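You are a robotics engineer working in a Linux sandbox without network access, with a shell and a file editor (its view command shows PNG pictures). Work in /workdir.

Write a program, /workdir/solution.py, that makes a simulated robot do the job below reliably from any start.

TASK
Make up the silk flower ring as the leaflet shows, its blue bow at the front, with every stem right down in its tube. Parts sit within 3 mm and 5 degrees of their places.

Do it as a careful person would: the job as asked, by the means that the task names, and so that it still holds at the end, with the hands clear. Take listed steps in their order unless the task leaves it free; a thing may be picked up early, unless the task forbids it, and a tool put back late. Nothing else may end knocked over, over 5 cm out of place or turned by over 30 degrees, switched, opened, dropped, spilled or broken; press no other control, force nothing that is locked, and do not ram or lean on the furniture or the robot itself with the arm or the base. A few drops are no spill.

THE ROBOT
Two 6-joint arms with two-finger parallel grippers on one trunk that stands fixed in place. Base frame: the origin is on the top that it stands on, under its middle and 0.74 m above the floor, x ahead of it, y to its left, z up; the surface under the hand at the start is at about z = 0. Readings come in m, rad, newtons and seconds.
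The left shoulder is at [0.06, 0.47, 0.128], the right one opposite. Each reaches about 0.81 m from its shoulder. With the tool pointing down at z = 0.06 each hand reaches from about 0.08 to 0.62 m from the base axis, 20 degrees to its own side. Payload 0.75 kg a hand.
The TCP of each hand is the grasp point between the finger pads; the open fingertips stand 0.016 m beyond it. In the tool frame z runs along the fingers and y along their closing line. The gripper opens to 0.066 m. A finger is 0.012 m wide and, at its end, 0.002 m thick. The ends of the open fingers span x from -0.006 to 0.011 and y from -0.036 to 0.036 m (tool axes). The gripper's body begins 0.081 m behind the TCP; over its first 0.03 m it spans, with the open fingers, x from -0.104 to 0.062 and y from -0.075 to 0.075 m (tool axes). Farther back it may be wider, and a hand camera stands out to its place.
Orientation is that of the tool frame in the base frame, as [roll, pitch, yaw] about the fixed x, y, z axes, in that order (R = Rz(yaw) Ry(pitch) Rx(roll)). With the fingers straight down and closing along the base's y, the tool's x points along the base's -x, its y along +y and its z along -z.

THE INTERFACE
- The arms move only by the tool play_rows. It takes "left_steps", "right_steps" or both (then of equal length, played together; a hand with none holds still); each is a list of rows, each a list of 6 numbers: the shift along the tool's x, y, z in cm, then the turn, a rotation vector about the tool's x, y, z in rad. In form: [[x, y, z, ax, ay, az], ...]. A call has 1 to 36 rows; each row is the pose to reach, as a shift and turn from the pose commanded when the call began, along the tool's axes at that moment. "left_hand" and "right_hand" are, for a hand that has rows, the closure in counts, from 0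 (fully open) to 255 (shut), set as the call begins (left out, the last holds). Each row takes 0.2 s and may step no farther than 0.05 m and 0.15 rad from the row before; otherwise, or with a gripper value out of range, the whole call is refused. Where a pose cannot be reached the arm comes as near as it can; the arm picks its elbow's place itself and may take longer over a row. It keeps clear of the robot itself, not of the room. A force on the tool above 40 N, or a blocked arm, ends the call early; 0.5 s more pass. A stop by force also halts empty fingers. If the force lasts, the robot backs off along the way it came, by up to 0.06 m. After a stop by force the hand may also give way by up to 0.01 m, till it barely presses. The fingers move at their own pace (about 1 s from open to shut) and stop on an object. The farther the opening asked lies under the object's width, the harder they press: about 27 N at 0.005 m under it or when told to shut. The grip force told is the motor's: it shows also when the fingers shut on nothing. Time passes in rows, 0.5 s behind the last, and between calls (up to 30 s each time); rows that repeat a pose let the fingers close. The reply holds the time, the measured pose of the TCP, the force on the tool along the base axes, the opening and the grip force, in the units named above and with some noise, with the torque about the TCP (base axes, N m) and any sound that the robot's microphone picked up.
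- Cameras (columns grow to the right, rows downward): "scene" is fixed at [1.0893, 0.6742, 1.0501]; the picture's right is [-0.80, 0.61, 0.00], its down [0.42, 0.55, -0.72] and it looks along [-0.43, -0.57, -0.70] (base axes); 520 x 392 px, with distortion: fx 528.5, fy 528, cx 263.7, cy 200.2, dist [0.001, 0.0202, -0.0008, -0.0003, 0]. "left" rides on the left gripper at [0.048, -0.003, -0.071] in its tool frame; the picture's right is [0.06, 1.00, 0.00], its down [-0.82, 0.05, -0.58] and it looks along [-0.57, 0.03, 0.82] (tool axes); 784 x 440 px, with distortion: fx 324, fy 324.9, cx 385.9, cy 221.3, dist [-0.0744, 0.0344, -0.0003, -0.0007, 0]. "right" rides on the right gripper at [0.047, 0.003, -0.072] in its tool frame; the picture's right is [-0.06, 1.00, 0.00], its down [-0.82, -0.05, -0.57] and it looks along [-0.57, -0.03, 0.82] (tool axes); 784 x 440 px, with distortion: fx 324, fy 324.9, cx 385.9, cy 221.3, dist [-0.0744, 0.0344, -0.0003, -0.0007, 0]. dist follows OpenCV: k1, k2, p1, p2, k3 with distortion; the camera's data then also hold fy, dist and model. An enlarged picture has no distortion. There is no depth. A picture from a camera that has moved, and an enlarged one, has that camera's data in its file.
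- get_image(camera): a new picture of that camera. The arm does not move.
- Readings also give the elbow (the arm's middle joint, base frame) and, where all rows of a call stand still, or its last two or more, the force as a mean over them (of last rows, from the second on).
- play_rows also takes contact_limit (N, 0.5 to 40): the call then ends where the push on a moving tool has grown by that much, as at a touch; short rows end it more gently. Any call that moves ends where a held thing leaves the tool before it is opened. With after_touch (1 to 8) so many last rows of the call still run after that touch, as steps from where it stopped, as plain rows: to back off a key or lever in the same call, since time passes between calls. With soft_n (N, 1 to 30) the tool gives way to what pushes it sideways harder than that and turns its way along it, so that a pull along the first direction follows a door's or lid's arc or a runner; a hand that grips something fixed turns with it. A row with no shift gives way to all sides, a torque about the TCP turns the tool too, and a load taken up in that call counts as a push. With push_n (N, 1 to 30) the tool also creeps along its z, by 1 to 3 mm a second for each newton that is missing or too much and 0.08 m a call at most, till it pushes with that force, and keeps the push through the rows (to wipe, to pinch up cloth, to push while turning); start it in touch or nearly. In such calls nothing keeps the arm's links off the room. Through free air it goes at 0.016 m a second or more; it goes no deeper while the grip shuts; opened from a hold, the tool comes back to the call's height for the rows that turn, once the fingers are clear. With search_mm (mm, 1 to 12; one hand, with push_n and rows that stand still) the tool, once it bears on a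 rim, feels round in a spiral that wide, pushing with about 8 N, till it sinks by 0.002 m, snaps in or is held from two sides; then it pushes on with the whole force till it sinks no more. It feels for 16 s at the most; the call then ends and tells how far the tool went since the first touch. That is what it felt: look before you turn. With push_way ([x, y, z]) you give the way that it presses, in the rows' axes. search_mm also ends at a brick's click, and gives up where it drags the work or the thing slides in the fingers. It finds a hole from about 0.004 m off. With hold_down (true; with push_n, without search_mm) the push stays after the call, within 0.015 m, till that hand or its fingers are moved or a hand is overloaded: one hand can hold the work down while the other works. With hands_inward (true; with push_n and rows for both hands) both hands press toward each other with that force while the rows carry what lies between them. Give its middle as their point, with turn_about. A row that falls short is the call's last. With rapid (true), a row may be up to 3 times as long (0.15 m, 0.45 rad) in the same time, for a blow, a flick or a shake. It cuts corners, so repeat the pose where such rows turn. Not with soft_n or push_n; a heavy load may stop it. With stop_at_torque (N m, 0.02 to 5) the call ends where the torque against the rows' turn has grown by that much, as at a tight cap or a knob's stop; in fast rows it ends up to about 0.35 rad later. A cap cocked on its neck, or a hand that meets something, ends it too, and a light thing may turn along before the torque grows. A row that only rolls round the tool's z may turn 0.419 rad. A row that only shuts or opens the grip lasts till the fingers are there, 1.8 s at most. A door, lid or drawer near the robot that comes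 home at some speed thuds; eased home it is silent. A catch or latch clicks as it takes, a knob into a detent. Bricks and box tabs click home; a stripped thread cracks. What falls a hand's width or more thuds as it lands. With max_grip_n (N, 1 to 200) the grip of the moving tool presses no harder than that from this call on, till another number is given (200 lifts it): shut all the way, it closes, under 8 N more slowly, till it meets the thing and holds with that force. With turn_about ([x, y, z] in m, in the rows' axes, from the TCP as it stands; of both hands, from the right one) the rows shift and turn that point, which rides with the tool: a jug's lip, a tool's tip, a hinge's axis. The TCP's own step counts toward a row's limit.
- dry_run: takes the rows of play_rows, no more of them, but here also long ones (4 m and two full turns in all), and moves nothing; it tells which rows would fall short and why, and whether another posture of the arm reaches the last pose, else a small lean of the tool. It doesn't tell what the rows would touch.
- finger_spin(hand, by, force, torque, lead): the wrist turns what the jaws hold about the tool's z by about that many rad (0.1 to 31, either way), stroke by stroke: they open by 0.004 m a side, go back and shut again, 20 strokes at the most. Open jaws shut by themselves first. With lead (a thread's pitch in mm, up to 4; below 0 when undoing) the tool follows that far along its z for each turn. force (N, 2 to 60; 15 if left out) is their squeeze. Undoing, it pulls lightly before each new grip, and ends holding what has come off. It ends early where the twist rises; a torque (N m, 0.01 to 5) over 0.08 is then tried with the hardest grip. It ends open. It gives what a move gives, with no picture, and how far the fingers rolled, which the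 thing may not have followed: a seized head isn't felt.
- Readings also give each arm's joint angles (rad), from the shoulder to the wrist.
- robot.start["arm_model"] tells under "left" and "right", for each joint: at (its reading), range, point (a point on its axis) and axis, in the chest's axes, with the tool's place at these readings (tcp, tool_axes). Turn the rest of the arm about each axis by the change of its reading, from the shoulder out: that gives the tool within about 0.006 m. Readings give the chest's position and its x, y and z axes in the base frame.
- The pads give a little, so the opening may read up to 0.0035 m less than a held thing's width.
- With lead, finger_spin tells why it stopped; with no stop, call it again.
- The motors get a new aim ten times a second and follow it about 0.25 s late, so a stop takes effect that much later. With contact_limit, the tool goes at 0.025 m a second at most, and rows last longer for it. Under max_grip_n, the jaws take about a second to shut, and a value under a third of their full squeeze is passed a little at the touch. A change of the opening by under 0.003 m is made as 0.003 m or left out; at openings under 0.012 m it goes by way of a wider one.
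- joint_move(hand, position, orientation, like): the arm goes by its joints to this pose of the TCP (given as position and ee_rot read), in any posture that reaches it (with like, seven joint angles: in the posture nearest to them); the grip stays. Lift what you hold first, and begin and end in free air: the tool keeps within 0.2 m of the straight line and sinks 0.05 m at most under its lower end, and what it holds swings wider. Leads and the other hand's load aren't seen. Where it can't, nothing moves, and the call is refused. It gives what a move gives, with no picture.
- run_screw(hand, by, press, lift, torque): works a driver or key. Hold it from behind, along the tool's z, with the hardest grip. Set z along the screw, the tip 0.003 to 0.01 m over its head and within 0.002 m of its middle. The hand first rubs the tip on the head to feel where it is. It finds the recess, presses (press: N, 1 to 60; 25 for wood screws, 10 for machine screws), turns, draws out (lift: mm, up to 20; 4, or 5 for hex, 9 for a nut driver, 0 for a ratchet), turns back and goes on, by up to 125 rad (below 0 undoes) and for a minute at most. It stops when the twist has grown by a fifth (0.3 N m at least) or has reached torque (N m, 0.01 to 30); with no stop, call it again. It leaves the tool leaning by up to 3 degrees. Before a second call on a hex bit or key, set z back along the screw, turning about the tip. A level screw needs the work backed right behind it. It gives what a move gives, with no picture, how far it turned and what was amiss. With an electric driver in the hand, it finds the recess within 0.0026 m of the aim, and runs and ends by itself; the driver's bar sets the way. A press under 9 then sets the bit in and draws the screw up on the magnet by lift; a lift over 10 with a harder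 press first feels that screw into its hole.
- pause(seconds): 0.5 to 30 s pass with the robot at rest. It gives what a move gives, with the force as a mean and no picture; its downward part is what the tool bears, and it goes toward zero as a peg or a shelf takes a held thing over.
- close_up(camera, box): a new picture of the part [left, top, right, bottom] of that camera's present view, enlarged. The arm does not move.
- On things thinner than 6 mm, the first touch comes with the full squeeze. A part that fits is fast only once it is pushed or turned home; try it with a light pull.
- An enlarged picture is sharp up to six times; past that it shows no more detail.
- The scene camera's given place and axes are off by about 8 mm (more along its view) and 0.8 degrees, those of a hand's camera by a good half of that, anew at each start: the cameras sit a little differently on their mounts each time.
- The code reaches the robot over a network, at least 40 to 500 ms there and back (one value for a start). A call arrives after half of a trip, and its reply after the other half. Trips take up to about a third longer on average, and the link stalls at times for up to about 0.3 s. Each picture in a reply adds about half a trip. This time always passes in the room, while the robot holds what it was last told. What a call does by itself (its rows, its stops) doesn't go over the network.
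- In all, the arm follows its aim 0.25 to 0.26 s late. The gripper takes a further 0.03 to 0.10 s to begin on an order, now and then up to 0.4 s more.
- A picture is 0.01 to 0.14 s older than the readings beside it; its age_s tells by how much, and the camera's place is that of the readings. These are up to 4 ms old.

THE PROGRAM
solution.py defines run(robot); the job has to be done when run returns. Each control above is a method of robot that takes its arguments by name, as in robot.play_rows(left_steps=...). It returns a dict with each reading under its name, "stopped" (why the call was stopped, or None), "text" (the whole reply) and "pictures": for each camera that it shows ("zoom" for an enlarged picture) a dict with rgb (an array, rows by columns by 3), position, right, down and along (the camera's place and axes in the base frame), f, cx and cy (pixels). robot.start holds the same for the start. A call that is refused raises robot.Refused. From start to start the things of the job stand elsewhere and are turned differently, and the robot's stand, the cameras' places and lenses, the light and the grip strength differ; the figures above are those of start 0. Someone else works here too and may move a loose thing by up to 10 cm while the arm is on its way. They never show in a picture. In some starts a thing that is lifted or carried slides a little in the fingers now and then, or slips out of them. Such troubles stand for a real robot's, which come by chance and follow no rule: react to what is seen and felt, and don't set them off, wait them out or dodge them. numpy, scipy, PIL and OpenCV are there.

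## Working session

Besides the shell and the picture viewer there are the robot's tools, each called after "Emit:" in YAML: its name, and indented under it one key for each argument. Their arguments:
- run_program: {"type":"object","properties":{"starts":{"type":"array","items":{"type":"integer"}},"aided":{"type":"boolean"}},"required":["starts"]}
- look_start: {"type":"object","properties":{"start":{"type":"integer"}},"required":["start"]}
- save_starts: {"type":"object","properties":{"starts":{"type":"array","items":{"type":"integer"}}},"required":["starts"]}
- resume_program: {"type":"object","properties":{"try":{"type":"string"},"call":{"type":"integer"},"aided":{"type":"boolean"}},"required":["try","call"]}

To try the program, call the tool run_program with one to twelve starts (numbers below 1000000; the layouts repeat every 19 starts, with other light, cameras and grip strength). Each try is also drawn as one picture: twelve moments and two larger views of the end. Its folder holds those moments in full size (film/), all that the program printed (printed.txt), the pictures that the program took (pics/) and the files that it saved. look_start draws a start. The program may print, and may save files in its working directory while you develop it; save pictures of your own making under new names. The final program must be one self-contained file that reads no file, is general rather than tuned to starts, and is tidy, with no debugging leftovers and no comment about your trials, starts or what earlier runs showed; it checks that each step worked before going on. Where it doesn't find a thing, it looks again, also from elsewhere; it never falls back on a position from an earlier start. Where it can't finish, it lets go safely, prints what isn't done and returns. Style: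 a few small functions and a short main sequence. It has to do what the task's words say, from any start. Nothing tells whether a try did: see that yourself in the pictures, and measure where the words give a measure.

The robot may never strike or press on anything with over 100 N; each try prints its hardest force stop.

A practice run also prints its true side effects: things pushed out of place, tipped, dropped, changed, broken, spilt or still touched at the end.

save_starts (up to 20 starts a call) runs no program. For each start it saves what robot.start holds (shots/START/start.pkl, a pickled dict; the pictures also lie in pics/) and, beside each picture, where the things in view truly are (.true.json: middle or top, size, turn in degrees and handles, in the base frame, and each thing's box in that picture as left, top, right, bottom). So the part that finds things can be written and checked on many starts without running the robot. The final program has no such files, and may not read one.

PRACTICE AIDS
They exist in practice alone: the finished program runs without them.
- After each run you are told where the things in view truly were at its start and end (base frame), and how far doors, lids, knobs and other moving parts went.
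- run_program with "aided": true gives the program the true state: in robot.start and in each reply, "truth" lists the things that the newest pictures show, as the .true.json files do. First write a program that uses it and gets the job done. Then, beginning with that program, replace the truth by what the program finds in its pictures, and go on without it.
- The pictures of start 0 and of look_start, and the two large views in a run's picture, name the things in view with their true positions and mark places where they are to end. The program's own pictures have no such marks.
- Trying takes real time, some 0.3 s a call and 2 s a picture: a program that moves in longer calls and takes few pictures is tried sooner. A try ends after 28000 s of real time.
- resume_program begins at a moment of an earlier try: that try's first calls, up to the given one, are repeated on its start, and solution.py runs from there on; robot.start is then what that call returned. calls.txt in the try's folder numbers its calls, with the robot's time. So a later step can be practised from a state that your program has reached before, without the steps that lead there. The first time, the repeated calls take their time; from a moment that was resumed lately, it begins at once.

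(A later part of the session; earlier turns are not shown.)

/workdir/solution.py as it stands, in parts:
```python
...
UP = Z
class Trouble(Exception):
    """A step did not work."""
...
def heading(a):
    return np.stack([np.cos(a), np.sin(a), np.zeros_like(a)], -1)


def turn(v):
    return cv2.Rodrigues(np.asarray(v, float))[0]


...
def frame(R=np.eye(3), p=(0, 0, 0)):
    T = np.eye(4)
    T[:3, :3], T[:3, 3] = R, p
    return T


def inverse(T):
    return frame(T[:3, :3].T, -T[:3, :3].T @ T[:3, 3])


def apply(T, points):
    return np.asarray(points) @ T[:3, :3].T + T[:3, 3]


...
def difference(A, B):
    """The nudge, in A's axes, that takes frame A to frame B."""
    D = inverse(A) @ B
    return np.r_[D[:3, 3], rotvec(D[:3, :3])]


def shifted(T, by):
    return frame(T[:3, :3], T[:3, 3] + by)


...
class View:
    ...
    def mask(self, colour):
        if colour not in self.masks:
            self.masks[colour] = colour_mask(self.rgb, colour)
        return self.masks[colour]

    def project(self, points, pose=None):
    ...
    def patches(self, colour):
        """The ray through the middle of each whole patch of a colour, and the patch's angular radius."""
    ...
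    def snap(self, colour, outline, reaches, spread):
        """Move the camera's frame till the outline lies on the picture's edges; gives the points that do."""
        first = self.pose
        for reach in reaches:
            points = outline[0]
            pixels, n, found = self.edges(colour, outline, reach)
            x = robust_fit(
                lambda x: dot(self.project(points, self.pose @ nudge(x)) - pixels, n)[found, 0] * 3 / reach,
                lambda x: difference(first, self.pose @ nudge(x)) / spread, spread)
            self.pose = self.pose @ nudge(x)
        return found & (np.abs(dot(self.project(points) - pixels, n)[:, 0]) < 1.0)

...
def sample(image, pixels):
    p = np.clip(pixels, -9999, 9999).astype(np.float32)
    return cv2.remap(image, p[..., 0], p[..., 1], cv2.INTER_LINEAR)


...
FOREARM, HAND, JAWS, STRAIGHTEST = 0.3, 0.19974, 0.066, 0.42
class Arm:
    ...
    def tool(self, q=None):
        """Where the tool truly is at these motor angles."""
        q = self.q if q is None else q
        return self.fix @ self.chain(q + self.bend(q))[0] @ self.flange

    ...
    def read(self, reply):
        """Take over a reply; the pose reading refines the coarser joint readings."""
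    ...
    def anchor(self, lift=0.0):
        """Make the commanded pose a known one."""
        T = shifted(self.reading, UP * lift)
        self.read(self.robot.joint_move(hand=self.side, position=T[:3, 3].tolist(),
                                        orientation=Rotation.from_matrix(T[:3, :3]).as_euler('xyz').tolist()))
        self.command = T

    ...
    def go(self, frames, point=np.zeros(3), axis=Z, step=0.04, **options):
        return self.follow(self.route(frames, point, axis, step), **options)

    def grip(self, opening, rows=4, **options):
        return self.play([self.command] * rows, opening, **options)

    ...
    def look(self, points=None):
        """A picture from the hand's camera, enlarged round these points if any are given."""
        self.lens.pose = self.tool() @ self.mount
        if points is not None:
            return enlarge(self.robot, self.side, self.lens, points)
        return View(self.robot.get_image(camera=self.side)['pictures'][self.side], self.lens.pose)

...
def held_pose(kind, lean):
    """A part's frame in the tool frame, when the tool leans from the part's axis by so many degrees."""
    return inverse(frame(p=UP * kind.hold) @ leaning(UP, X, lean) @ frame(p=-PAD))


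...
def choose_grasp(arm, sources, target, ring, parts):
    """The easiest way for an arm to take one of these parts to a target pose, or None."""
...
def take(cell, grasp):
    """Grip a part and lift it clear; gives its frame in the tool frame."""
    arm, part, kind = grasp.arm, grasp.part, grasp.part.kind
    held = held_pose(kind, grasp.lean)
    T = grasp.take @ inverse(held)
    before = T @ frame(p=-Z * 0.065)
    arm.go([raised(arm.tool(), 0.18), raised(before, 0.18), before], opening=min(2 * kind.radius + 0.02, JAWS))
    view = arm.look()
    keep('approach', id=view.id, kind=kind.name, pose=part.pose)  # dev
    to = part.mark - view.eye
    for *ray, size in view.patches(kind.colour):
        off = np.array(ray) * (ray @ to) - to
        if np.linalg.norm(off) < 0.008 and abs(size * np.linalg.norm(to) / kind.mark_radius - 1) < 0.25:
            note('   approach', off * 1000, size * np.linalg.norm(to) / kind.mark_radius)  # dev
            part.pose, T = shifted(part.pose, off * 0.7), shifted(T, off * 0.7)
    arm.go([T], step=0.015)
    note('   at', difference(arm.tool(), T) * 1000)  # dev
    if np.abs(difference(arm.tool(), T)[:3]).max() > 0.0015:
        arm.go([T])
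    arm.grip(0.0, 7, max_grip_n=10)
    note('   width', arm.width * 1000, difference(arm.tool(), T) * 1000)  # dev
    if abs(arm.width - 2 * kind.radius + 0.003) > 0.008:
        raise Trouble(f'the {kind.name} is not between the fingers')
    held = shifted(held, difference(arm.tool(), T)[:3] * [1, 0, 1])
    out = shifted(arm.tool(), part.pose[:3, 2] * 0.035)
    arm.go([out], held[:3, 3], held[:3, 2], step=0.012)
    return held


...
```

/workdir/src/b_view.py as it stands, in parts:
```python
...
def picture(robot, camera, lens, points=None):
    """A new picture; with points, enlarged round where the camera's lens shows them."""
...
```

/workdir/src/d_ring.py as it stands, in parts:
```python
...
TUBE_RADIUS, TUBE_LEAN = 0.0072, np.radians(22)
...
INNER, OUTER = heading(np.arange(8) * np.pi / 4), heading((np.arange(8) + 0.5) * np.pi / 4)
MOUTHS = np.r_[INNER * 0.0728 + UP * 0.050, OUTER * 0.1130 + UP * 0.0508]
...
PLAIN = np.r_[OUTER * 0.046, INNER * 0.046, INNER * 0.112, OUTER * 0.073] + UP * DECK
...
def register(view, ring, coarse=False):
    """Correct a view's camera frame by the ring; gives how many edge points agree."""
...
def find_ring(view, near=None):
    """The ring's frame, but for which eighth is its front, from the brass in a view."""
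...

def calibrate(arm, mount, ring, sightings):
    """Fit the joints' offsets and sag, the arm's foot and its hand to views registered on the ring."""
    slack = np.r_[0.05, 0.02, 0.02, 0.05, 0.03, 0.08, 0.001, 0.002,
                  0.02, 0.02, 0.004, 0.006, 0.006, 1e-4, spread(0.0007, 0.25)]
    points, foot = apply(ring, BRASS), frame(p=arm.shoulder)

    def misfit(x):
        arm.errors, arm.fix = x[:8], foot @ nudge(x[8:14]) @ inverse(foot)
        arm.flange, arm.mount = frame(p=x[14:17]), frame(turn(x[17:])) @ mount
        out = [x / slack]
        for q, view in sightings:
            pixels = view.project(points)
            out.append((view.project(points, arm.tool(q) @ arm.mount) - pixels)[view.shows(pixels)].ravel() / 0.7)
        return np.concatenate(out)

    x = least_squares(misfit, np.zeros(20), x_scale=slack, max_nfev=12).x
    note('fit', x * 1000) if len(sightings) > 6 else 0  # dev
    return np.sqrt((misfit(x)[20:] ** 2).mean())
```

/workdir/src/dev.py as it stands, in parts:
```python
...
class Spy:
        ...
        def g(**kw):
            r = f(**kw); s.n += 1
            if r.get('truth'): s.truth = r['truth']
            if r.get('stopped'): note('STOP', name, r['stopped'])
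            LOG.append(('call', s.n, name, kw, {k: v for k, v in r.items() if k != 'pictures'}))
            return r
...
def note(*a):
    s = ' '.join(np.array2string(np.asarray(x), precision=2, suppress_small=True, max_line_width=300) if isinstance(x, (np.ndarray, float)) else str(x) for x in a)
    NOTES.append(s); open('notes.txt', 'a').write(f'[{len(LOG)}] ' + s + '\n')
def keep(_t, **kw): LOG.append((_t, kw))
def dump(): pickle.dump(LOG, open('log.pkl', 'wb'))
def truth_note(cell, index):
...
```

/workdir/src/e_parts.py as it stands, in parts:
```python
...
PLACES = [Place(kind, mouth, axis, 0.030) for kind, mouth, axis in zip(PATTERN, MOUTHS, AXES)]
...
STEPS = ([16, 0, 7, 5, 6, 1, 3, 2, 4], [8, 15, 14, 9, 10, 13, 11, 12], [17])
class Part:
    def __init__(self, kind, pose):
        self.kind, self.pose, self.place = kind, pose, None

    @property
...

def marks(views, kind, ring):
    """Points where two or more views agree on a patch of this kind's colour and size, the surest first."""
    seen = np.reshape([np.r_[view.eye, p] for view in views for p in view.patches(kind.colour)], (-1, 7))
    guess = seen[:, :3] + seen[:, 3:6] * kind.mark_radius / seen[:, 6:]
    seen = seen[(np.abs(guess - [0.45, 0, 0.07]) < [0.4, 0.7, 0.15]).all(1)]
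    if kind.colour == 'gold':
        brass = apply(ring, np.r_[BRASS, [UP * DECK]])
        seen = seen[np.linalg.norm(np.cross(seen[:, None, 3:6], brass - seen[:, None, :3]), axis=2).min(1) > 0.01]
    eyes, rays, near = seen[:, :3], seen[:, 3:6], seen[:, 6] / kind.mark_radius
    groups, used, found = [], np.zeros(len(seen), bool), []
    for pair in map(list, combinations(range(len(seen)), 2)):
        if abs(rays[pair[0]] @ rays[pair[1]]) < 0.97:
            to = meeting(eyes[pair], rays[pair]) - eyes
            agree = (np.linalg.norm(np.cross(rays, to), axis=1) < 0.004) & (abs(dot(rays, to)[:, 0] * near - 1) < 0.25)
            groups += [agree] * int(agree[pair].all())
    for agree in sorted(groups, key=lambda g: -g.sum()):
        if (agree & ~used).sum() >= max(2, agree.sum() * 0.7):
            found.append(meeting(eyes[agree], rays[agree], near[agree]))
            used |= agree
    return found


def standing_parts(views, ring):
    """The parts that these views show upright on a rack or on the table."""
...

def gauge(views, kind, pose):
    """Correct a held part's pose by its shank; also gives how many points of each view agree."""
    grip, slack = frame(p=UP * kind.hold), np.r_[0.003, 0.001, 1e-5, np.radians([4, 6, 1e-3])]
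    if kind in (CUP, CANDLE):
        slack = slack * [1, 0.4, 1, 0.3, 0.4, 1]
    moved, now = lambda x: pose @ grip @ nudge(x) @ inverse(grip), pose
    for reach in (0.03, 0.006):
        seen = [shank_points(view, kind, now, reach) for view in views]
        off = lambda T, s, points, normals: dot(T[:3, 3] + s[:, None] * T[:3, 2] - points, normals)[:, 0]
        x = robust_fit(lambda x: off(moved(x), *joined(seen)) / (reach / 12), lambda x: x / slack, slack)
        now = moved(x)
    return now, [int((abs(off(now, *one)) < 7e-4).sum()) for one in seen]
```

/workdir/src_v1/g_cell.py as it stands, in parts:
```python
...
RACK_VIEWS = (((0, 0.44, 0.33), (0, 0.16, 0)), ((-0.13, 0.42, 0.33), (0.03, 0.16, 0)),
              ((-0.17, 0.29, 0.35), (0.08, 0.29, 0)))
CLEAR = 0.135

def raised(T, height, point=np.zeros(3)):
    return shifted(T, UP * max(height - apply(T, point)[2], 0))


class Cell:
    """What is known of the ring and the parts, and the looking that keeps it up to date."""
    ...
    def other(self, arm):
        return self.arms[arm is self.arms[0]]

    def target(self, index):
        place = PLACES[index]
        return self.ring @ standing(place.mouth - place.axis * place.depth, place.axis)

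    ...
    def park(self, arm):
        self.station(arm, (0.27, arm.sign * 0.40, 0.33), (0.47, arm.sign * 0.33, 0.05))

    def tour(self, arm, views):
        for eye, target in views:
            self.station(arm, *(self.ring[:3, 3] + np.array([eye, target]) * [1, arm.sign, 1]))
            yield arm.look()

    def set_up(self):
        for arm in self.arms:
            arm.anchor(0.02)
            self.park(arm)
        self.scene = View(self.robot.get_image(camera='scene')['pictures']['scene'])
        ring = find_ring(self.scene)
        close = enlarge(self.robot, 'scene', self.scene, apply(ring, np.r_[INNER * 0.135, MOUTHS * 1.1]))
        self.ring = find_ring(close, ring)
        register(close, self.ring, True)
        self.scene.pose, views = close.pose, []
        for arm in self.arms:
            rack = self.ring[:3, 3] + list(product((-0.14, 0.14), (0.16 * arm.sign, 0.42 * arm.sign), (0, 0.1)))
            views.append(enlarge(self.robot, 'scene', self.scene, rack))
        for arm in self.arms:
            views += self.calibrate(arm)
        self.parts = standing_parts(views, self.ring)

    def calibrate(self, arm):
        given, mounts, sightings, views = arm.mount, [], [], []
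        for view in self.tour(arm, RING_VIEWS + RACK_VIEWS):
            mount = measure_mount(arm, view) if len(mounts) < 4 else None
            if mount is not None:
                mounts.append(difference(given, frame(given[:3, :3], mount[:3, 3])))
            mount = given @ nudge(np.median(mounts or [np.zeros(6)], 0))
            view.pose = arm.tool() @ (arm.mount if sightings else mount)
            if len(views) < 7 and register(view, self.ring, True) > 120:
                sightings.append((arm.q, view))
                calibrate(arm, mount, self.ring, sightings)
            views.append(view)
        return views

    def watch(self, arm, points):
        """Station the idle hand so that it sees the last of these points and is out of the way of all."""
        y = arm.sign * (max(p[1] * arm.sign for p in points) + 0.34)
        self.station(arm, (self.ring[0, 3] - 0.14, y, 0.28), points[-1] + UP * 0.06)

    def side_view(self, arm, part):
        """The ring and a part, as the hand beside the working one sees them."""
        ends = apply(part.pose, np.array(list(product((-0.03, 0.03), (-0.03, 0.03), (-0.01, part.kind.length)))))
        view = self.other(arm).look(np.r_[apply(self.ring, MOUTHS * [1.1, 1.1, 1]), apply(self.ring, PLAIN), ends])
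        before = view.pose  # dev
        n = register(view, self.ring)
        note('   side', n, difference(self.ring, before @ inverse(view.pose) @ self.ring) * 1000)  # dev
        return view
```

View /workdir/v/m.png

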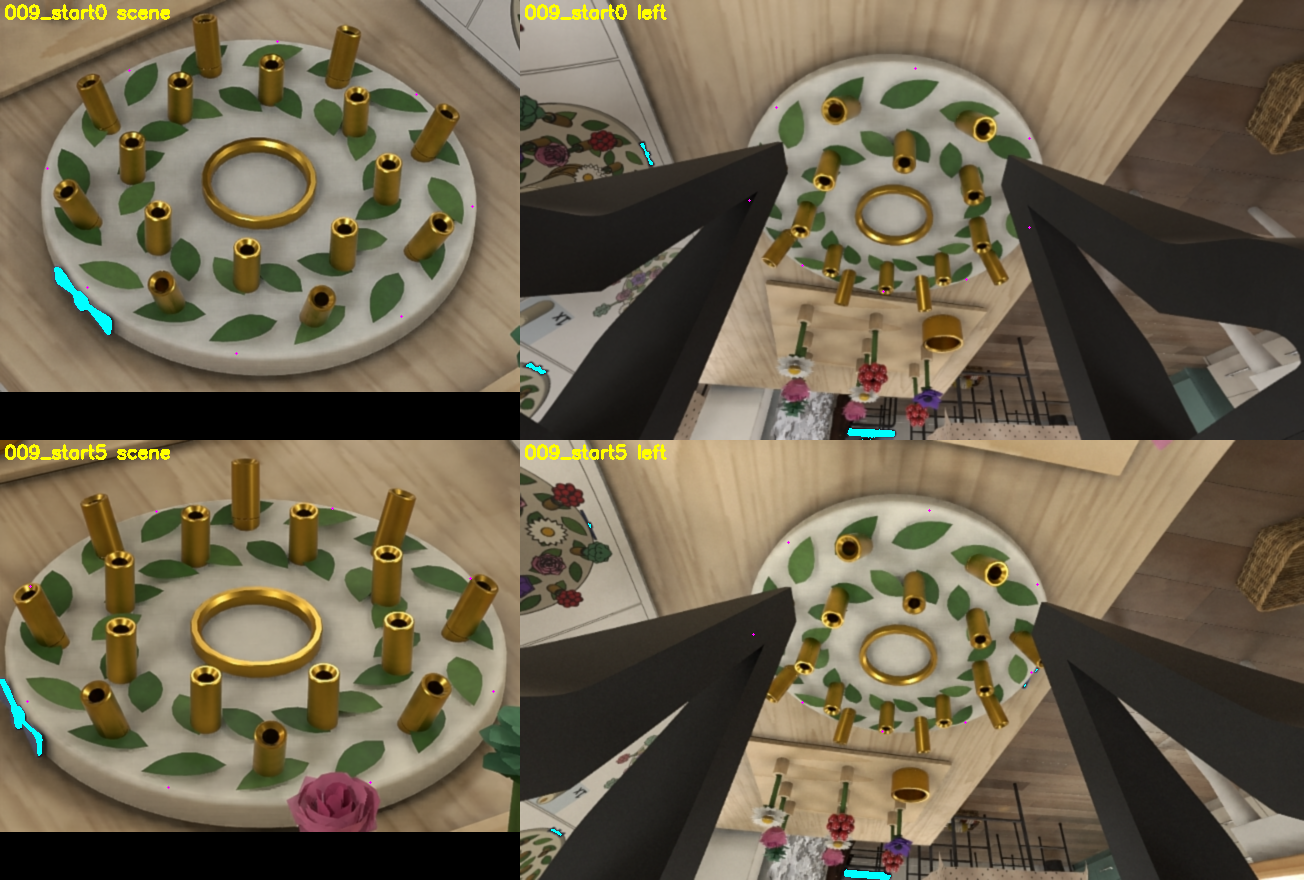

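```bash
cd /workdir && python - <<'E'
p='src/d_ring.py'; s=open(p).read()
s=s.replace('''def calibrate(arm''','''def face_bow(views, ring):
    """The ring's frame turned by eighths till its x points at the bow; None if no view shows it."""
    bow = heading(np.linspace(-0.18, 0.18, 15)) * 0.130 + UP * 0.012
    rings = [ring @ frame(turn(UP * k * np.pi / 4)) for k in range(8)]
    blue = [max(sample(v.mask('blue'), v.project(apply(T, bow[None]))).mean() for v in views) for T in rings]
    note('bow', np.array(blue))  # dev
    return rings[np.argmax(blue)] if max(blue) > 0.25 else None


def calibrate(arm''')
open(p,'w').write(s)
p='src/e_parts.py'; s=open(p).read()
s=s.replace('''def gauge(views, kind, pose):''','''def gauge(views, kind, pose, reaches):''').replace("    for reach in (0.03, 0.006):\n","    for reach in reaches:\n")
s=s.replace("np.r_[0.003, 0.001, 1e-5,","np.r_[0.003, 0.002, 1e-5,")
s=s.replace('''        self.kind, self.pose, self.place = kind, pose, None
''','''        self.kind, self.pose, self.place, self.home = kind, pose, None, False
''')
s=s.replace('''def marks(views''','''def spot(view, part, within):
    """How far from its expected place a view shows a part's mark, square to the line of sight; else None."""
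    to = part.mark - view.eye
    offs = [p[:3] * (p[:3] @ to) - to for p in view.patches(part.kind.colour)
            if abs(p[3] * np.linalg.norm(to) / part.kind.mark_radius - 1) < 0.25]
    return min((off for off in offs if np.linalg.norm(off) < within), key=np.linalg.norm, default=None)


def marks(views''')
open(p,'w').write(s)
p='src/g_cell.py'; s=open(p).read()
s=s.replace("CLEAR = 0.135","CLEAR = 0.14")
a=s.index('    def set_up(self)'); b=s.index('    def calibrate(self')
s=s[:a]+'''    def overlook(self, points=None):
        """A picture from the scene camera."""
        view = picture(self.robot, 'scene', self.scene, points)
        self.scene = self.scene or view
        view.pose = self.scene.pose
        keep('look', id=view.id, pose=view.pose, side='scene')  # dev
        return view

    def rack_pictures(self):
        return [self.overlook(self.ring[:3, 3] + list(product((-0.14, 0.14), (0.16 * s, 0.42 * s), (0, 0.1))))
                for s in (1, -1)]

    def set_up(self):
        for arm in self.arms:
            arm.anchor(0.02)
            self.park(arm)
        ring = find_ring(self.overlook())
        close = self.overlook(apply(ring, np.r_[INNER * 0.15, MOUTHS * 1.1]))
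        self.ring = find_ring(close, ring)
        register(close, self.ring, True)
        self.ring = face_bow([close], self.ring)
        self.scene.pose, views = close.pose, []
        views = self.rack_pictures()
        for arm in self.arms:
            views += self.calibrate(arm)
        self.parts = standing_parts(views, self.ring)

    def survey(self):
        for arm in self.arms:
            self.park(arm)
        self.overlook(apply(self.ring, np.r_[INNER * 0.15, MOUTHS * 1.1]))  # dev
        views = self.rack_pictures()
        for arm in self.arms:
            views += self.tour(arm, RACK_VIEWS)
        self.parts = [p for p in self.parts if p.place is not None] + standing_parts(views, self.ring)

'''+s[b:]
a=s.index('    def side_view(self')
s=s[:a]+'''    def both_views(self, arm, part):
        """The ring and a held part, as the working hand and the one beside it see them."""
        ends = apply(part.pose, np.array(list(product((-0.03, 0.03), (-0.03, 0.03), (-0.01, part.kind.length)))))
        views = [arm.look(), self.other(arm).look(np.r_[apply(self.ring, np.r_[MOUTHS * [1.1, 1.1, 1], PLAIN]), ends])]
        for view in views:
            before = view.pose
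            n = register(view, self.ring)
            off = apply(before @ inverse(view.pose), part.pose[:3, 3]) - part.pose[:3, 3]
            note('      reg', n, off * 1000, difference(before, view.pose)[3:] * 1000)  # dev
            keep('reg', id=view.id, before=before, pose=view.pose, n=n)  # dev
            if n < 60:
                view.pose = before
        return views
'''
open(p,'w').write(s)
E
cat > src/h_job.py <<'E'


# ---------------------------------------------------------------- the job

def take(cell, grasp):
    """Grip a part and lift it clear; gives its frame in the tool frame."""
    arm, part, kind = grasp.arm, grasp.part, grasp.part.kind
    held = held_pose(kind, grasp.lean)
    T = grasp.take @ inverse(held)
    before = T @ frame(p=-Z * 0.06)
    arm.go([raised(arm.tool(), 0.18), raised(before, 0.18), before], opening=min(2 * kind.radius + 0.02, JAWS))
    view = arm.look()
    keep('approach', id=view.id, kind=kind.name, pose=part.pose, vpose=view.pose)  # dev
    off = spot(view, part, 0.012)
    note('   approach', None if off is None else off * 1000, difference(arm.tool(), before) * 1000)  # dev
    if off is None:
        raise Trouble(f'the {kind.name} is not where it was seen')
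    T = shifted(T, off * 0.8)
    arm.go([T], step=0.015, within=0.0015)
    arm.grip(0.0, 7, max_grip_n=10)
    note('   width', arm.width * 1000, difference(arm.tool(), T) * 1000)  # dev
    check_hold(arm, kind)
    held = shifted(held, difference(arm.tool(), T)[:3] * [1, 0, 1])
    bring(arm, part, held, [arm.tool() @ held @ frame(p=Z * 0.035)], 0.012)
    part.place = None
    return held


def check_hold(arm, kind):
    if abs(arm.width - 2 * kind.radius + 0.003) > 0.008:
        raise Trouble(f'the {kind.name} is not between the fingers')


def bring(arm, part, held, poses, step=0.04, **options):
    arm.go([pose @ inverse(held) for pose in poses], held[:3, 3], held[:3, 2], step, **options)
    check_hold(arm, part.kind)


def measure(cell, arm, part, held, reaches, tag=''):
    """A held part's frame in the tool frame, and whether both cameras saw its shank well."""
    part.pose = arm.tool() @ held
    views = cell.both_views(arm, part)
    part.pose = arm.tool() @ held
    keep('gauge', ids=[v.id for v in views], poses=[v.pose for v in views], kind=part.kind.name, pose=part.pose, tag=tag, tool=arm.tool())  # dev
    pose, agree = gauge(views, part.kind, part.pose, reaches)
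    note('   gauge', tag, agree, difference(part.pose, pose) * 1000, arm.width * 1000, arm.force)  # dev
    return inverse(arm.tool()) @ pose, min(agree) >= 10


def put(cell, grasp, held, index):
    arm, part, place = grasp.arm, grasp.part, PLACES[index]
    at = lambda height: grasp.put @ frame(p=Z * height)
    error = lambda pose: difference(pose, arm.tool() @ held)
    hover = at(place.depth + 0.012)
    bring(arm, part, held, [raised(arm.tool() @ held, CLEAR), raised(hover, CLEAR)])
    held, clear = measure(cell, arm, part, held, (0.03, 0.006), 'high')
    bring(arm, part, held, [hover], 0.02)
    note('   hover', error(hover) * 1000)  # dev
    low, clear = measure(cell, arm, part, held, (0.006, 0.004), 'low')
    if clear:
        held = low
    bring(arm, part, held, [at(place.depth + 0.005)], 0.005, within=0.0008)
    note('   near', error(at(place.depth)) * 1000)  # dev
    bring(arm, part, held, [at(place.depth - min(0.012, place.depth / 2))], 0.005, learn=False)
    note('   mid', error(at(0)) * 1000)  # dev
    measure(cell, arm, part, held, (0.006, 0.004), 'mid')  # dev
    bring(arm, part, held, [at(-0.003)], 0.005, learn=False)
    note('   full', error(at(0)) * 1000, arm.force)  # dev
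    arm.grip(arm.width + 0.012)
    arm.go([arm.tool() @ frame(p=-Z * 0.055)], step=0.015)
    part.pose, part.place = grasp.put, index
    views = cell.both_views(arm, part)
    keep('done', ids=[v.id for v in views], poses=[v.pose for v in views], kind=part.kind.name, part=part.pose)  # dev
    note('   seen', *[None if o is None else o * 1000 for o in [spot(v, part, 0.01) for v in views]])  # dev


def plan(cell, index):
    """The next carry toward filling a place: straight there, or by way of a free tube that both hands reach."""
    kind = PLACES[index].kind
    sources = [p for p in cell.parts if p.kind is kind and not p.home]
    free = [i for i in range(16) if all(p.place != i for p in cell.parts)]
    free.sort(key=lambda i: cell.target(i)[0, 3] - (PLACES[i].kind is kind) * 0.05)
    for goal in [index] + free[:3] * (kind.shank < TUBE_RADIUS) if sources else []:
        grasps = [choose_grasp(arm, sources, cell.target(goal), cell.ring, cell.parts) for arm in cell.arms]
        if any(grasps):
            return goal, min(filter(None, grasps), key=lambda g: g.cost)
    raise Trouble(f'no {kind.name} can be taken to its place')


def fill(cell, index):
    for _ in range(4):
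        try:
            goal, grasp = plan(cell, index)
            note('JOB', index, goal, grasp.part.kind.name, grasp.arm.side, grasp.lean, grasp.cost, grasp.part.pose[:3, 3] * 1000)  # dev
            cell.watch(cell.other(grasp.arm), [grasp.part.mark, grasp.put[:3, 3]])
            put(cell, grasp, take(cell, grasp), goal)
            truth_note(cell, goal)  # dev
            if goal == index:
                grasp.part.home = True
                return
        except Trouble as trouble:
            note('TROUBLE', trouble)  # dev
            cell.survey()
            note('parts', len(cell.parts))  # dev
            return
E
cat > exp/e8.py <<'E'
def run(robot):
    robot = Spy(robot)
    try:
        cell = Cell(robot); cell.set_up()
        note('parts', len(cell.parts))
        for i in sum(STEPS, []):
            fill(cell, i)
        for a in cell.arms: cell.park(a)
        cell.overlook(apply(cell.ring, np.r_[INNER * 0.15, MOUTHS * [1.3, 1.3, 2.4]]))
    finally:
        dump()
E
cat src/[a-z]_*.py src/dev.py exp/e8.py > solution.py && python -c "import ast;ast.parse(open('solution.py').read())" && python -m pyflakes solution.py 2>&1 | head
```

```text
python3.13: No module named pyflakes
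```

Emit:
run_program:
  starts: [0,9,5,10]
  aided: true

```text
start 0: the program ran to its end; ended at 1062 s after 474 calls; force stops 0; side effects: none; picture: runs/012_start0/film.png
truly, at the start (base frame, m): flower ring base middle [0.487, -0.066, 0.027], turned 92.0 degrees; silk daisy pick middle [0.482, -0.346, 0.05], turned 86.0 degrees; silk rose pick middle [0.565, 0.156, 0.054], turned 90.0 degrees; silk anemone pick middle [0.471, 0.31, 0.052], turned 90.0 degrees; silk rose pick middle [0.473, -0.423, 0.054], turned 86.0 degrees; silk daisy pick middle [0.397, -0.262, 0.05], turned 86.0 degrees; silk rose pick middle [0.472, 0.236, 0.054], turned 90.0 degrees; silk anemone pick middle [0.57, -0.348, 0.052], turned 86.0 degrees; silk rose pick middle [0.392, -0.341, 0.054], turned 86.0 degrees; eucalyptus sprig middle [0.471, 0.154, 0.054], turned 90.0 degrees; berry sprig middle [0.568, -0.428, 0.055], turned 86.0 degrees; eucalyptus sprig middle [0.384, -0.417, 0.054], turned 86.0 degrees; berry sprig middle [0.565, 0.312, 0.055], turned 90.0 degrees; eucalyptus sprig middle [0.381, 0.311, 0.054], turned 90.0 degrees; berry sprig middle [0.487, -0.269, 0.055], turned 86.0 degrees; eucalyptus sprig middle [0.561, 0.232, 0.054], turned 90.0 degrees
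truly, at the end (base frame, m): flower ring base middle [0.487, -0.066, 0.027], turned 92.0 degrees; silk daisy pick middle [0.411, -0.068, 0.061], turned 165.0 degrees; silk rose pick middle [0.432, -0.017, 0.065], turned 84.0 degrees; silk anemone pick middle [0.484, 0.007, 0.063], turned 107.0 degrees; silk rose pick middle [0.538, -0.115, 0.065], turned 116.0 degrees; silk daisy pick middle [0.557, -0.063, 0.061], turned 80.0 degrees; silk rose pick middle [0.535, -0.013, 0.065], turned 104.0 degrees; silk anemone pick middle [0.488, -0.139, 0.063], turned 95.0 degrees; silk rose pick middle [0.435, -0.118, 0.065], turned 94.0 degrees; eucalyptus sprig middle [0.369, -0.022, 0.023], turned -101.0 degrees; berry sprig middle [0.534, -0.177, 0.065], turned 103.0 degrees; eucalyptus sprig middle [0.597, -0.109, 0.064], turned 138.0 degrees; berry sprig middle [0.595, -0.017, 0.065], turned 126.0 degrees; eucalyptus sprig middle [0.381, 0.311, 0.054], turned 90.0 degrees; berry sprig middle [0.374, -0.116, 0.065], turned 106.0 degrees; eucalyptus sprig middle [0.527, 0.046, 0.064], turned 74.0 degrees
solution.py:351: RuntimeWarning: divide by zero encountered in scalar divide
  q += step * min(1, 0.3 / np.abs(step).max())

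start 9: the program ran to its end; ended at 802 s after 448 calls; force stops 0; side effects: none; picture: runs/012_start9/film.png
truly, at the start (base frame, m): flower ring base middle [0.5, -0.05, 0.027], turned 82.0 degrees; silk daisy pick middle [0.47, -0.356, 0.05], turned 96.0 degrees; silk rose pick middle [0.554, 0.17, 0.054], turned 89.0 degrees; silk anemone pick middle [0.462, 0.325, 0.052], turned 89.0 degrees; silk rose pick middle [0.475, -0.432, 0.054], turned 96.0 degrees; silk daisy pick middle [0.372, -0.287, 0.05], turned 96.0 degrees; silk rose pick middle [0.462, 0.25, 0.054], turned 89.0 degrees; silk anemone pick middle [0.557, -0.342, 0.052], turned 96.0 degrees; silk rose pick middle [0.381, -0.365, 0.054], turned 96.0 degrees; eucalyptus sprig middle [0.46, 0.169, 0.054], turned 89.0 degrees; berry sprig middle [0.569, -0.421, 0.055], turned 96.0 degrees; eucalyptus sprig middle [0.386, -0.442, 0.054], turned 96.0 degrees; berry sprig middle [0.556, 0.326, 0.055], turned 89.0 degrees; eucalyptus sprig middle [0.372, 0.326, 0.054], turned 89.0 degrees; berry sprig middle [0.462, -0.278, 0.055], turned 96.0 degrees; eucalyptus sprig middle [0.551, 0.246, 0.054], turned 89.0 degrees
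truly, at the end (base frame, m): flower ring base middle [0.499, -0.05, 0.027], turned 82.0 degrees; silk daisy pick middle [0.57, -0.059, 0.061], turned 135.0 degrees; silk rose pick middle [0.453, 0.009, 0.065], turned 86.0 degrees; silk anemone pick middle [0.507, 0.022, 0.063], turned 109.0 degrees; silk rose pick middle [0.541, -0.108, 0.065], turned 129.0 degrees; silk daisy pick middle [0.372, -0.287, 0.05], turned 96.0 degrees; silk rose pick middle [0.556, -0.007, 0.065], turned 104.0 degrees; silk anemone pick middle [0.488, -0.122, 0.063], turned 76.0 degrees; silk rose pick middle [0.439, -0.092, 0.065], turned 139.0 degrees; eucalyptus sprig middle [0.393, 0.012, 0.064], turned 57.0 degrees; berry sprig middle [0.38, -0.08, 0.065], turned 148.0 degrees; eucalyptus sprig middle [0.6, -0.111, 0.064], turned 91.0 degrees; berry sprig middle [0.614, -0.02, 0.065], turned 135.0 degrees; eucalyptus sprig middle [0.436, -0.153, 0.064], turned 94.0 degrees; berry sprig middle [0.527, -0.167, 0.065], turned 92.0 degrees; eucalyptus sprig middle [0.558, 0.054, 0.064], turned 91.0 degrees
solution.py:351: RuntimeWarning: divide by zero encountered in scalar divide
  q += step * min(1, 0.3 / np.abs(step).max())

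start 5: the program crashed; ended at 10 s after 6 calls; force stops 0; side effects: none; picture: runs/012_start5/film.png
truly, at the start (base frame, m): flower ring base middle [0.499, -0.024, 0.027], turned 90.0 degrees; silk daisy pick middle [0.459, -0.349, 0.05], turned 88.0 degrees; silk rose pick middle [0.557, 0.176, 0.054], turned 91.0 degrees; silk anemone pick middle [0.46, 0.328, 0.052], turned 91.0 degrees; silk rose pick middle [0.453, -0.426, 0.054], turned 88.0 degrees; silk daisy pick middle [0.371, -0.268, 0.05], turned 88.0 degrees; silk rose pick middle [0.463, 0.253, 0.054], turned 91.0 degrees; silk anemone pick middle [0.547, -0.348, 0.052], turned 88.0 degrees; silk rose pick middle [0.369, -0.347, 0.054], turned 88.0 degrees; eucalyptus sprig middle [0.463, 0.172, 0.054], turned 91.0 degrees; berry sprig middle [0.548, -0.427, 0.055], turned 88.0 degrees; eucalyptus sprig middle [0.363, -0.423, 0.054], turned 88.0 degrees; berry sprig middle [0.554, 0.332, 0.055], turned 91.0 degrees; eucalyptus sprig middle [0.37, 0.327, 0.054], turned 91.0 degrees; berry sprig middle [0.461, -0.272, 0.055], turned 88.0 degrees; eucalyptus sprig middle [0.552, 0.252, 0.054], turned 91.0 degrees
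truly, at the end (base frame, m): flower ring base middle [0.499, -0.024, 0.027], turned 90.0 degrees; silk daisy pick middle [0.459, -0.349, 0.05], turned 88.0 degrees; silk rose pick middle [0.557, 0.176, 0.054], turned 91.0 degrees; silk anemone pick middle [0.46, 0.328, 0.052], turned 91.0 degrees; silk rose pick middle [0.453, -0.426, 0.054], turned 88.0 degrees; silk daisy pick middle [0.371, -0.268, 0.05], turned 88.0 degrees; silk rose pick middle [0.463, 0.253, 0.054], turned 91.0 degrees; silk anemone pick middle [0.547, -0.348, 0.052], turned 88.0 degrees; silk rose pick middle [0.369, -0.347, 0.054], turned 88.0 degrees; eucalyptus sprig middle [0.463, 0.172, 0.054], turned 91.0 degrees; berry sprig middle [0.548, -0.427, 0.055], turned 88.0 degrees; eucalyptus sprig middle [0.363, -0.423, 0.054], turned 88.0 degrees; berry sprig middle [0.554, 0.332, 0.055], turned 91.0 degrees; eucalyptus sprig middle [0.37, 0.327, 0.054], turned 91.0 degrees; berry sprig middle [0.461, -0.272, 0.055], turned 88.0 degrees; eucalyptus sprig middle [0.552, 0.252, 0.054], turned 91.0 degrees
solution.py:351: RuntimeWarning: divide by zero encountered in scalar divide
  q += step * min(1, 0.3 / np.abs(step).max())
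Traceback (most recent call last):
  File "solution.py", line 1004, in run
    cell = Cell(robot); cell.set_up()
                        ~~~~~~~~~~~^^
  File "solution.py", line 813, in set_up
    views = self.rack_pictures()
  File "solution.py", line 800, in rack_pictures
    return [self.overlook(self.ring[:3, 3] + list(product((-0.14, 0.14), (0.16 * s, 0.42 * s), (0, 0.1))))
                          ~~~~~~~~~^^^^^^^
TypeError: 'NoneType' object is not subscriptable

start 10: the program ran to its end; ended at 830 s after 439 calls; force stops 0; side effects: none; picture: runs/012_start10/film.png
truly, at the start (base frame, m): flower ring base middle [0.457, -0.05, 0.027], turned 102.0 degrees; silk daisy pick middle [0.469, -0.361, 0.05], turned 92.0 degrees; silk rose pick middle [0.553, 0.167, 0.054], turned 92.0 degrees; silk anemone pick middle [0.454, 0.318, 0.052], turned 92.0 degrees; silk rose pick middle [0.469, -0.438, 0.054], turned 92.0 degrees; silk daisy pick middle [0.377, -0.286, 0.05], turned 92.0 degrees; silk rose pick middle [0.458, 0.243, 0.054], turned 92.0 degrees; silk anemone pick middle [0.558, -0.354, 0.052], turned 92.0 degrees; silk rose pick middle [0.38, -0.364, 0.054], turned 92.0 degrees; eucalyptus sprig middle [0.459, 0.162, 0.054], turned 92.0 degrees; berry sprig middle [0.563, -0.433, 0.055], turned 92.0 degrees; eucalyptus sprig middle [0.379, -0.441, 0.054], turned 92.0 degrees; berry sprig middle [0.548, 0.323, 0.055], turned 92.0 degrees; eucalyptus sprig middle [0.364, 0.315, 0.054], turned 92.0 degrees; berry sprig middle [0.467, -0.283, 0.055], turned 92.0 degrees; eucalyptus sprig middle [0.546, 0.243, 0.054], turned 92.0 degrees
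truly, at the end (base frame, m): flower ring base middle [0.457, -0.05, 0.027], turned 102.0 degrees; silk daisy pick middle [0.526, -0.036, 0.061], turned 137.0 degrees; silk rose pick middle [0.494, 0.01, 0.065], turned 92.0 degrees; silk anemone pick middle [0.44, 0.022, 0.063], turned 109.0 degrees; silk rose pick middle [0.516, -0.09, 0.065], turned 138.0 degrees; silk daisy pick middle [0.382, -0.065, 0.061], turned 160.0 degrees; silk rose pick middle [0.394, -0.009, 0.065], turned 82.0 degrees; silk anemone pick middle [0.47, -0.122, 0.063], turned 90.0 degrees; silk rose pick middle [0.414, -0.112, 0.065], turned 136.0 degrees; eucalyptus sprig middle [0.476, 0.067, 0.064], turned 102.0 degrees; berry sprig middle [0.355, -0.119, 0.065], turned 155.0 degrees; eucalyptus sprig middle [0.572, -0.073, 0.064], turned 156.0 degrees; berry sprig middle [0.554, 0.017, 0.065], turned 100.0 degrees; eucalyptus sprig middle [0.364, 0.315, 0.054], turned 92.0 degrees; berry sprig middle [0.522, -0.151, 0.065], turned 112.0 degrees; eucalyptus sprig middle [0.336, -0.028, 0.064], turned 15.0 degrees
solution.py:351: RuntimeWarning: divide by zero encountered in scalar divide
  q += step * min(1, 0.3 / np.abs(step).max())
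```

```bash
cd /workdir && for s in 0 9 10 5; do echo == $s; grep -E "JOB|TROUBLE|STOP|parts|bow|TRUTH|seen|approach None" runs/012_start$s/notes.txt | cut -c1-130 | awk '/JOB/{printf "\n"} {printf "%s ", $0}' | sed -E 's/ +/ /g; s/\[[0-9]+\] (seen|TRUTH)/\1/g; s/silk //g; s/ (pick|sprig)//g' | cut -c1-260; echo; done
```

```text
== 0
[14] bow [0.35 0. 0. 0. 0. 0. 0. 0. ] [100] parts 18 
[100] JOB 16 16 candle cup right 10 8.14 [ 577.98 -272.76 9.45] seen [-1.4 -1.25 -1.02] None TRUTH berry [ -4.58 -202.88 20.5 ] 3 [0.008, 0.102] [0.487, -0.066, 0.027] 92. 
[166] JOB 0 0 daisy right 25 0.97 [ 399.89 -267.06 8.14] seen [-1.16 1.45 -0.08] [ 0.29 0.7 -0.98] TRUTH daisy [-0.24 0.56 -0. ] 2 [0.019, 0.102] [0.487, -0.066, 0.027] 92. 
[234] JOB 7 7 rose right 15 0. [ 476.05 -425.6 8.63] seen [-0.34 0.99 0.15] [ 0.97 1.27 -1.31] TRUTH rose [0.28 0.73 0. ] 2 [0.019, 0.111] [0.487, -0.066, 0.027] 92. 
[296] JOB 5 5 rose right 15 0.1 [ 395.82 -344.86 8.72] seen [-0.24 1.75 0.53] [ 1.32 1.12 -1.43] TRUTH rose [0.19 1.32 0. ] 2 [0.019, 0.111] [0.487, -0.066, 0.027] 92. 
[358] JOB 6 6 anemone right 15 0.5 [ 574.11 -348.37 9.74] seen [1.4 0.06 0.9 ] [3.41 0.84 1.12] TRUTH anemone [ 0.95 -0.19 0.5 ] 2 [0.019, 0.106] [0.487, -0.066, 0.027] 92. 
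[424] JOB 1 1 rose left 35 3.51 [466.29 234.65 9.79] seen [-0.93 0.42 -1.09] [-0.7 -0.12 -0.96] TRUTH rose [ 0.84 -0.18 0. ] 0 [0.02, 0.11] [0.487, -0.066, 0.027] 92. 
[494] JOB 3 3 rose left 20 0.22 [562.39 155.78 9.01] seen [-0.7 -0.78 0.1 ] [-0.01 -0.93 -1.74] TRUTH rose [ 0.72 -0.59 0. ] 2 [0.019, 0.111] [0.487, -0.066, 0.027] 92. 
[558] JOB 2 2 anemone left 30 5.49 [464.46 306.94 10.16] seen [1.96 0.22 2.12] [ 4.36 -1.87 -0.05] TRUTH anemone [2.05 0.26 0.5 ] 3 [0.019, 0.106] [0.487, -0.066, 0.027] 92. 
[626] JOB 4 4 daisy right 15 0.86 [ 485.73 -350.19 8.34] seen [-2.8 0.67 0.49] [-2.2 0.18 -1.13] TRUTH daisy [-0.72 0.65 -0. ] 2 [0.019, 0.103] [0.487, -0.066, 0.027] 92. 
[688] JOB 8 8 berry left 60 18.9 [560.31 312.41 12.63] seen [1.69 1.83 0.72] [ 2.42 -1.26 1.05] TRUTH berry [ 2.21 -0.34 -0.63] 25 [0.014, 0.116] [0.487, -0.066, 0.027] 92. 
[756] JOB 15 15 eucalyptus right 45 6.42 [ 386.81 -420.78 7.25] seen [ 1.99 -3.08 -0.86] None TRUTH eucalyptus [ 1.52 -1.49 -0.24] 25 [0.013, 0.115] [0.487, -0.066, 0.027] 92. 
[824] JOB 14 14 berry right 15 0.26 [ 573.37 -427.65 10.68] seen [ 1.23 -2.68 -1.29] None TRUTH berry [ 0.06 -2.64 -0.63] 25 [0.015, 0.115] [0.487, -0.066, 0.027] 92. 
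[892] JOB 9 9 eucalyptus left 15 0.24 [555.01 229.82 10.93] seen [ 0.37 2.52 -2.21] None TRUTH eucalyptus [ 1.06 1.12 -0.24] 25 [0.014, 0.113] [0.487, -0.066, 0.027] 92. 
[960] JOB 10 10 berry left 10 0.24 [375.84 228.69 9.86] seen [-1.27 1.76 -2.2 ] [-2.55 1.07 0.99] TRUTH rose [ -5.22 -59.05 -0.63] 2 [0.019, 0.111] [0.487, -0.066, 0.027] 92. 
[1028] JOB 13 11 eucalyptus left 15 0.17 [465.41 151.12 10.12] seen None None TRUTH eucalyptus [ -5.48 2.8 -41.24] 95 [-0.002, 0.049] [0.487, -0.066, 0.027] 92. 
[1092] JOB 13 13 eucalyptus right 15 0.72 [388.38 -33.2 22.98] [1100] approach None [ 0.87 -0.86 1.26 0.37 6.07 3.8 ] [1100] TROUBLE the eucalyptus is not where it was seen [1143] parts 18 
[1143] JOB 11 11 eucalyptus left 15 0.34 [388.38 -33.2 22.98] [1151] approach None [ 0.15 1.48 -0.18 0.17 0.43 -0.3 ] [1151] TROUBLE the eucalyptus is not where it was seen [1194] parts 18 
[1194] JOB 12 12 berry right 10 0.3 [ 489.46 -272.98 9.53] seen [-2.17 -0.93 -2.55] [-3.14 -0.3 0.22] TRUTH berry [-2.24 -0.49 -0.63] 25 [0.015, 0.115] [0.487, -0.066, 0.027] 92. 
[1258] JOB 17 17 candle left 40 6.75 [379.51 151.99 8. ] seen [-0.15 -0.16 0.09] None TRUTH rose [-51.28 -50.15 -3.25] 2 [0.019, 0.111] [0.487, -0.066, 0.027] 92. 

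== 9
[14] bow [0.57 0. 0. 0. 0. 0. 0. 0. ] [100] parts 18 
[100] JOB 16 16 candle cup right 10 8.03 [ 547.69 -263.52 10.1 ] seen [-1.6 -1.7 -1.21] None TRUTH eucalyptus [-66.6 211.44 19.5 ] 3 [0.008, 0.099] [0.499, -0.05, 0.027] 82. 
[162] JOB 0 0 daisy right 30 1.66 [ 470.17 -355.61 9.28] seen [0.7 0.82 1.31] None TRUTH daisy [ 1.26 0.97 -0. ] 3 [0.019, 0.103] [0.499, -0.05, 0.027] 82. 
[230] JOB 7 7 rose right 15 0. [ 473.5 -430.83 9.35] seen [-0.73 -0.97 -0.67] [ 0.1 0.22 -0.32] TRUTH rose [ 0.69 -0.11 0. ] 0 [0.02, 0.11] [0.499, -0.05, 0.027] 82. 
[296] JOB 5 5 rose right 15 0.1 [ 380.22 -365.99 9.75] seen [0.52 0.77 0.6 ] [ 1.04 0.79 -1.01] TRUTH rose [0.41 1.54 0. ] 2 [0.019, 0.111] [0.499, -0.05, 0.027] 82. 
[364] JOB 6 6 anemone right 15 0.86 [ 556.57 -339.05 10.5 ] seen [ 0.86 -1.88 0.69] [ 2.63 -0.37 2.6 ] TRUTH anemone [ 1.63 -0.03 0.5 ] 2 [0.019, 0.106] [0.499, -0.05, 0.027] 82. 
[426] JOB 1 1 rose left 35 4.69 [452.38 252.67 10.14] seen [ 0.11 -0.63 0.67] [ 1.78 -1.67 -1.15] TRUTH rose [ 1.48 -0.96 0. ] 3 [0.019, 0.112] [0.499, -0.05, 0.027] 82. 
[488] JOB 3 3 rose left 15 0.12 [548.2 172.77 8.98] seen [-0.3 0.33 -0.3 ] [-0.5 -0.51 -1.2 ] TRUTH rose [1.2 0.69 0. ] 1 [0.02, 0.111] [0.499, -0.05, 0.027] 82. 
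[558] JOB 2 2 anemone left 30 2.46 [451.29 325.3 9.04] seen [0.83 0.02 0.9 ] [ 2.72 -1.45 -0.45] TRUTH anemone [ 1.39 -0.25 0.5 ] 1 [0.02, 0.105] [0.499, -0.05, 0.027] 82. 
[628] JOB 4 4 daisy right 35 3.03 [ 719.21 -320.47 6.1 ] [636] approach None [-1.91 0.74 -1.32 -1.53 -6.22 -0.23] [636] TROUBLE the daisy is not where it was seen [679] parts 18 
[679] JOB 8 8 berry left 65 30.24 [546.84 329.27 12.03] seen [ 2.18 2.17 -0.22] [ 2.68 -1.57 0.97] TRUTH berry [ 2.27 0.18 -0.63] 25 [0.013, 0.117] [0.499, -0.05, 0.027] 82. 
[745] JOB 15 15 eucalyptus right 40 4.56 [ 384.37 -441.31 9.21] seen [ 2.56 -2.21 -0.04] None TRUTH eucalyptus [ 1.59 -1.03 -0.24] 25 [0.012, 0.116] [0.499, -0.05, 0.027] 82. 
[813] JOB 14 14 berry right 15 0.29 [ 460.25 -279.22 10.26] seen [ 0.19 -3.17 -1.56] [-0.14 -1.33 2.56] TRUTH berry [ 0.97 -2.03 -0.63] 25 [0.015, 0.115] [0.499, -0.05, 0.027] 82. 
[875] JOB 9 9 eucalyptus left 25 0.69 [540.61 247.82 9.49] seen [ 0.77 2.6 -1.65] None TRUTH eucalyptus [ 1.13 1.78 -0.24] 25 [0.012, 0.115] [0.499, -0.05, 0.027] 82. 
[941] JOB 10 10 berry left 10 0.25 [360.95 247.38 9.72] seen [-1.24 1.75 -2.12] [-2.32 1.28 1.25] TRUTH rose [ -5.73 -57.91 -0.63] 0 [0.02, 0.11] [0.499, -0.05, 0.027] 82. 
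[1007] JOB 13 13 eucalyptus left 65 21.18 [360.73 325.34 9.48] seen [-3.21 -0.32 -1.99] [-0.87 -1.75 -3.24] TRUTH eucalyptus [-0.23 -1.35 -0.24] 25 [0.012, 0.116] [0.499, -0.05, 0.027] 82. 
[1075] JOB 11 11 eucalyptus left 15 0.12 [450.89 168.88 9.79] seen [-2.69 2.41 -3.55] [-3.08 -0.11 -0.57] TRUTH eucalyptus [-1.54 0.33 -0.24] 25 [0.015, 0.113] [0.499, -0.05, 0.027] 82. 
[1139] JOB 12 12 berry right 15 0.24 [ 569.18 -417.18 9.92] seen [-2.26 -0.54 -2.14] [-3.61 -0.15 0.07] TRUTH berry [-1.23 -0.73 -0.63] 25 [0.013, 0.117] [0.499, -0.05, 0.027] 82. 
[1201] JOB 17 17 candle left 35 3.49 [364.54 170.8 9.32] [1209] approach None [ 1.57 -0.27 0.6 -1.58 3.82 -0.7 ] [1209] TROUBLE the candle is not where it was seen [1252] parts 18 

== 10
[14] bow [0.67 0. 0. 0. 0. 0. 0. 0. ] [100] parts 18 
[100] JOB 16 16 candle cup right 5 2.99 [ 546.44 -285.11 9.72] seen [-1.54 -1.19 -0.76] None TRUTH eucalyptus [ 48.53 206.95 19.5 ] 3 [0.008, 0.099] [0.457, -0.05, 0.027] 102. 
[166] JOB 0 0 daisy right 25 0.66 [ 461.58 -371.16 9.13] seen [ 0.14 -0.6 -0.26] [0.52 0.17 0.29] TRUTH daisy [ 0.1 -0.65 -0. ] 0 [0.02, 0.102] [0.457, -0.05, 0.027] 102. 
[228] JOB 7 7 rose right 15 0.1 [ 459.51 -447.22 9.24] seen [1.62 0.4 0.96] [ 2.12 1.69 -0.78] TRUTH rose [0.42 0.08 0. ] 3 [0.019, 0.111] [0.457, -0.05, 0.027] 102. 
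[292] JOB 5 5 rose right 15 0.11 [ 371.35 -375.07 8.98] seen [-0.52 -1.47 -0.93] [-0.62 -0. -0.33] TRUTH rose [-0.97 -0.23 0. ] 0 [0.02, 0.11] [0.457, -0.05, 0.027] 102. 
[354] JOB 6 6 anemone right 15 0.39 [ 549.55 -360.37 10.36] seen [ 1.75 -1.1 1.07] [3.22 0.53 1.78] TRUTH anemone [ 0.25 -0.33 0.5 ] 2 [0.019, 0.106] [0.457, -0.05, 0.027] 102. 
[416] JOB 1 1 rose left 25 0.58 [539.91 159.19 8.95] seen [-0.94 0.6 -1.02] [-1.44 0.01 -1.41] TRUTH rose [-0.31 -0.48 0. ] 0 [0.02, 0.11] [0.457, -0.05, 0.027] 102. 
[486] JOB 3 3 rose left 15 0.11 [440.81 234.64 10.51] seen [ 0.74 2.76 -1.07] [-0.51 0.04 -0.15] TRUTH rose [0.88 1.73 0. ] 3 [0.019, 0.111] [0.457, -0.05, 0.027] 102. 
[550] JOB 2 2 anemone left 15 3.42 [437.08 306.58 9.24] seen [1.06 2.83 0.14] [ 1.65 -0.22 0.71] TRUTH anemone [0.84 1.16 0.5 ] 3 [0.019, 0.106] [0.457, -0.05, 0.027] 102. 
[614] JOB 4 4 daisy right 15 0.87 [ 367.96 -297.87 9.01] seen [-0.61 -0.01 -0.03] [-0.05 0.16 -0.33] TRUTH daisy [-1.18 0.92 -0. ] 0 [0.02, 0.102] [0.457, -0.05, 0.027] 102. 
[676] JOB 8 8 berry left 40 4.05 [532.51 315.06 11.4 ] seen [2.94 1.48 1.43] [ 2.21 -0.52 2.02] TRUTH berry [ 1.37 -0.17 -0.63] 25 [0.014, 0.117] [0.457, -0.05, 0.027] 102. 
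[740] JOB 15 15 eucalyptus right 45 6.68 [ 369.81 -451.34 9.74] seen [ 2.95 -2.72 0.15] None TRUTH eucalyptus [ 0.79 -1.09 -0.24] 25 [0.013, 0.114] [0.457, -0.05, 0.027] 102. 
[810] JOB 14 14 berry right 15 0.26 [ 457.91 -293.05 9.7 ] seen [ 1.46 -2.92 -1.22] None TRUTH berry [-0.46 -2.37 -0.63] 25 [0.015, 0.116] [0.457, -0.05, 0.027] 102. 
[876] JOB 9 9 eucalyptus left 15 0.29 [443.02 150.46 9.6 ] seen [-0.49 2.56 -2.46] None TRUTH eucalyptus [ 0.09 1.08 -0.24] 25 [0.012, 0.115] [0.457, -0.05, 0.027] 102. 
[944] JOB 10 10 berry left 10 0.2 [350.24 224.26 9.38] seen [-1.56 1.65 -2.29] [-2.76 0.96 0.96] TRUTH rose [ -5.06 -56.73 -0.63] 3 [0.019, 0.111] [0.457, -0.05, 0.027] 102. 
[1008] JOB 13 13 eucalyptus left 70 45.59 [345.81 302.72 9. ] [1016] approach None [ 0.81 0.41 -1.29 1.77 1.03 -1.26] [1016] TROUBLE the eucalyptus is not where it was seen [1059] parts 18 
[1059] JOB 11 11 eucalyptus left 25 1.34 [527.75 232.67 9.85] seen [-2.8 1.29 -1.25] [-3.41 -0.27 -0.64] TRUTH eucalyptus [-1.87 1.35 -0.24] 25 [0.012, 0.115] [0.457, -0.05, 0.027] 102. 
[1121] JOB 12 12 berry right 10 0.47 [ 556.11 -439.48 10.97] seen [-1.1 -2.25 -2.82] [-2.23 -0.57 0.72] TRUTH berry [-1.68 -0.75 -0.63] 25 [0.013, 0.117] [0.457, -0.05, 0.027] 102. 
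[1183] JOB 17 17 candle left 30 1.12 [356.86 148.99 8.67] [1191] approach None [ 0.23 0.05 -0.86 -1.62 -3.12 0.06] [1191] TROUBLE the candle is not where it was seen [1234] parts 18 

== 5
[14] bow [0.14 0. 0. 0. 0. 0. 0. 0. ] 
```

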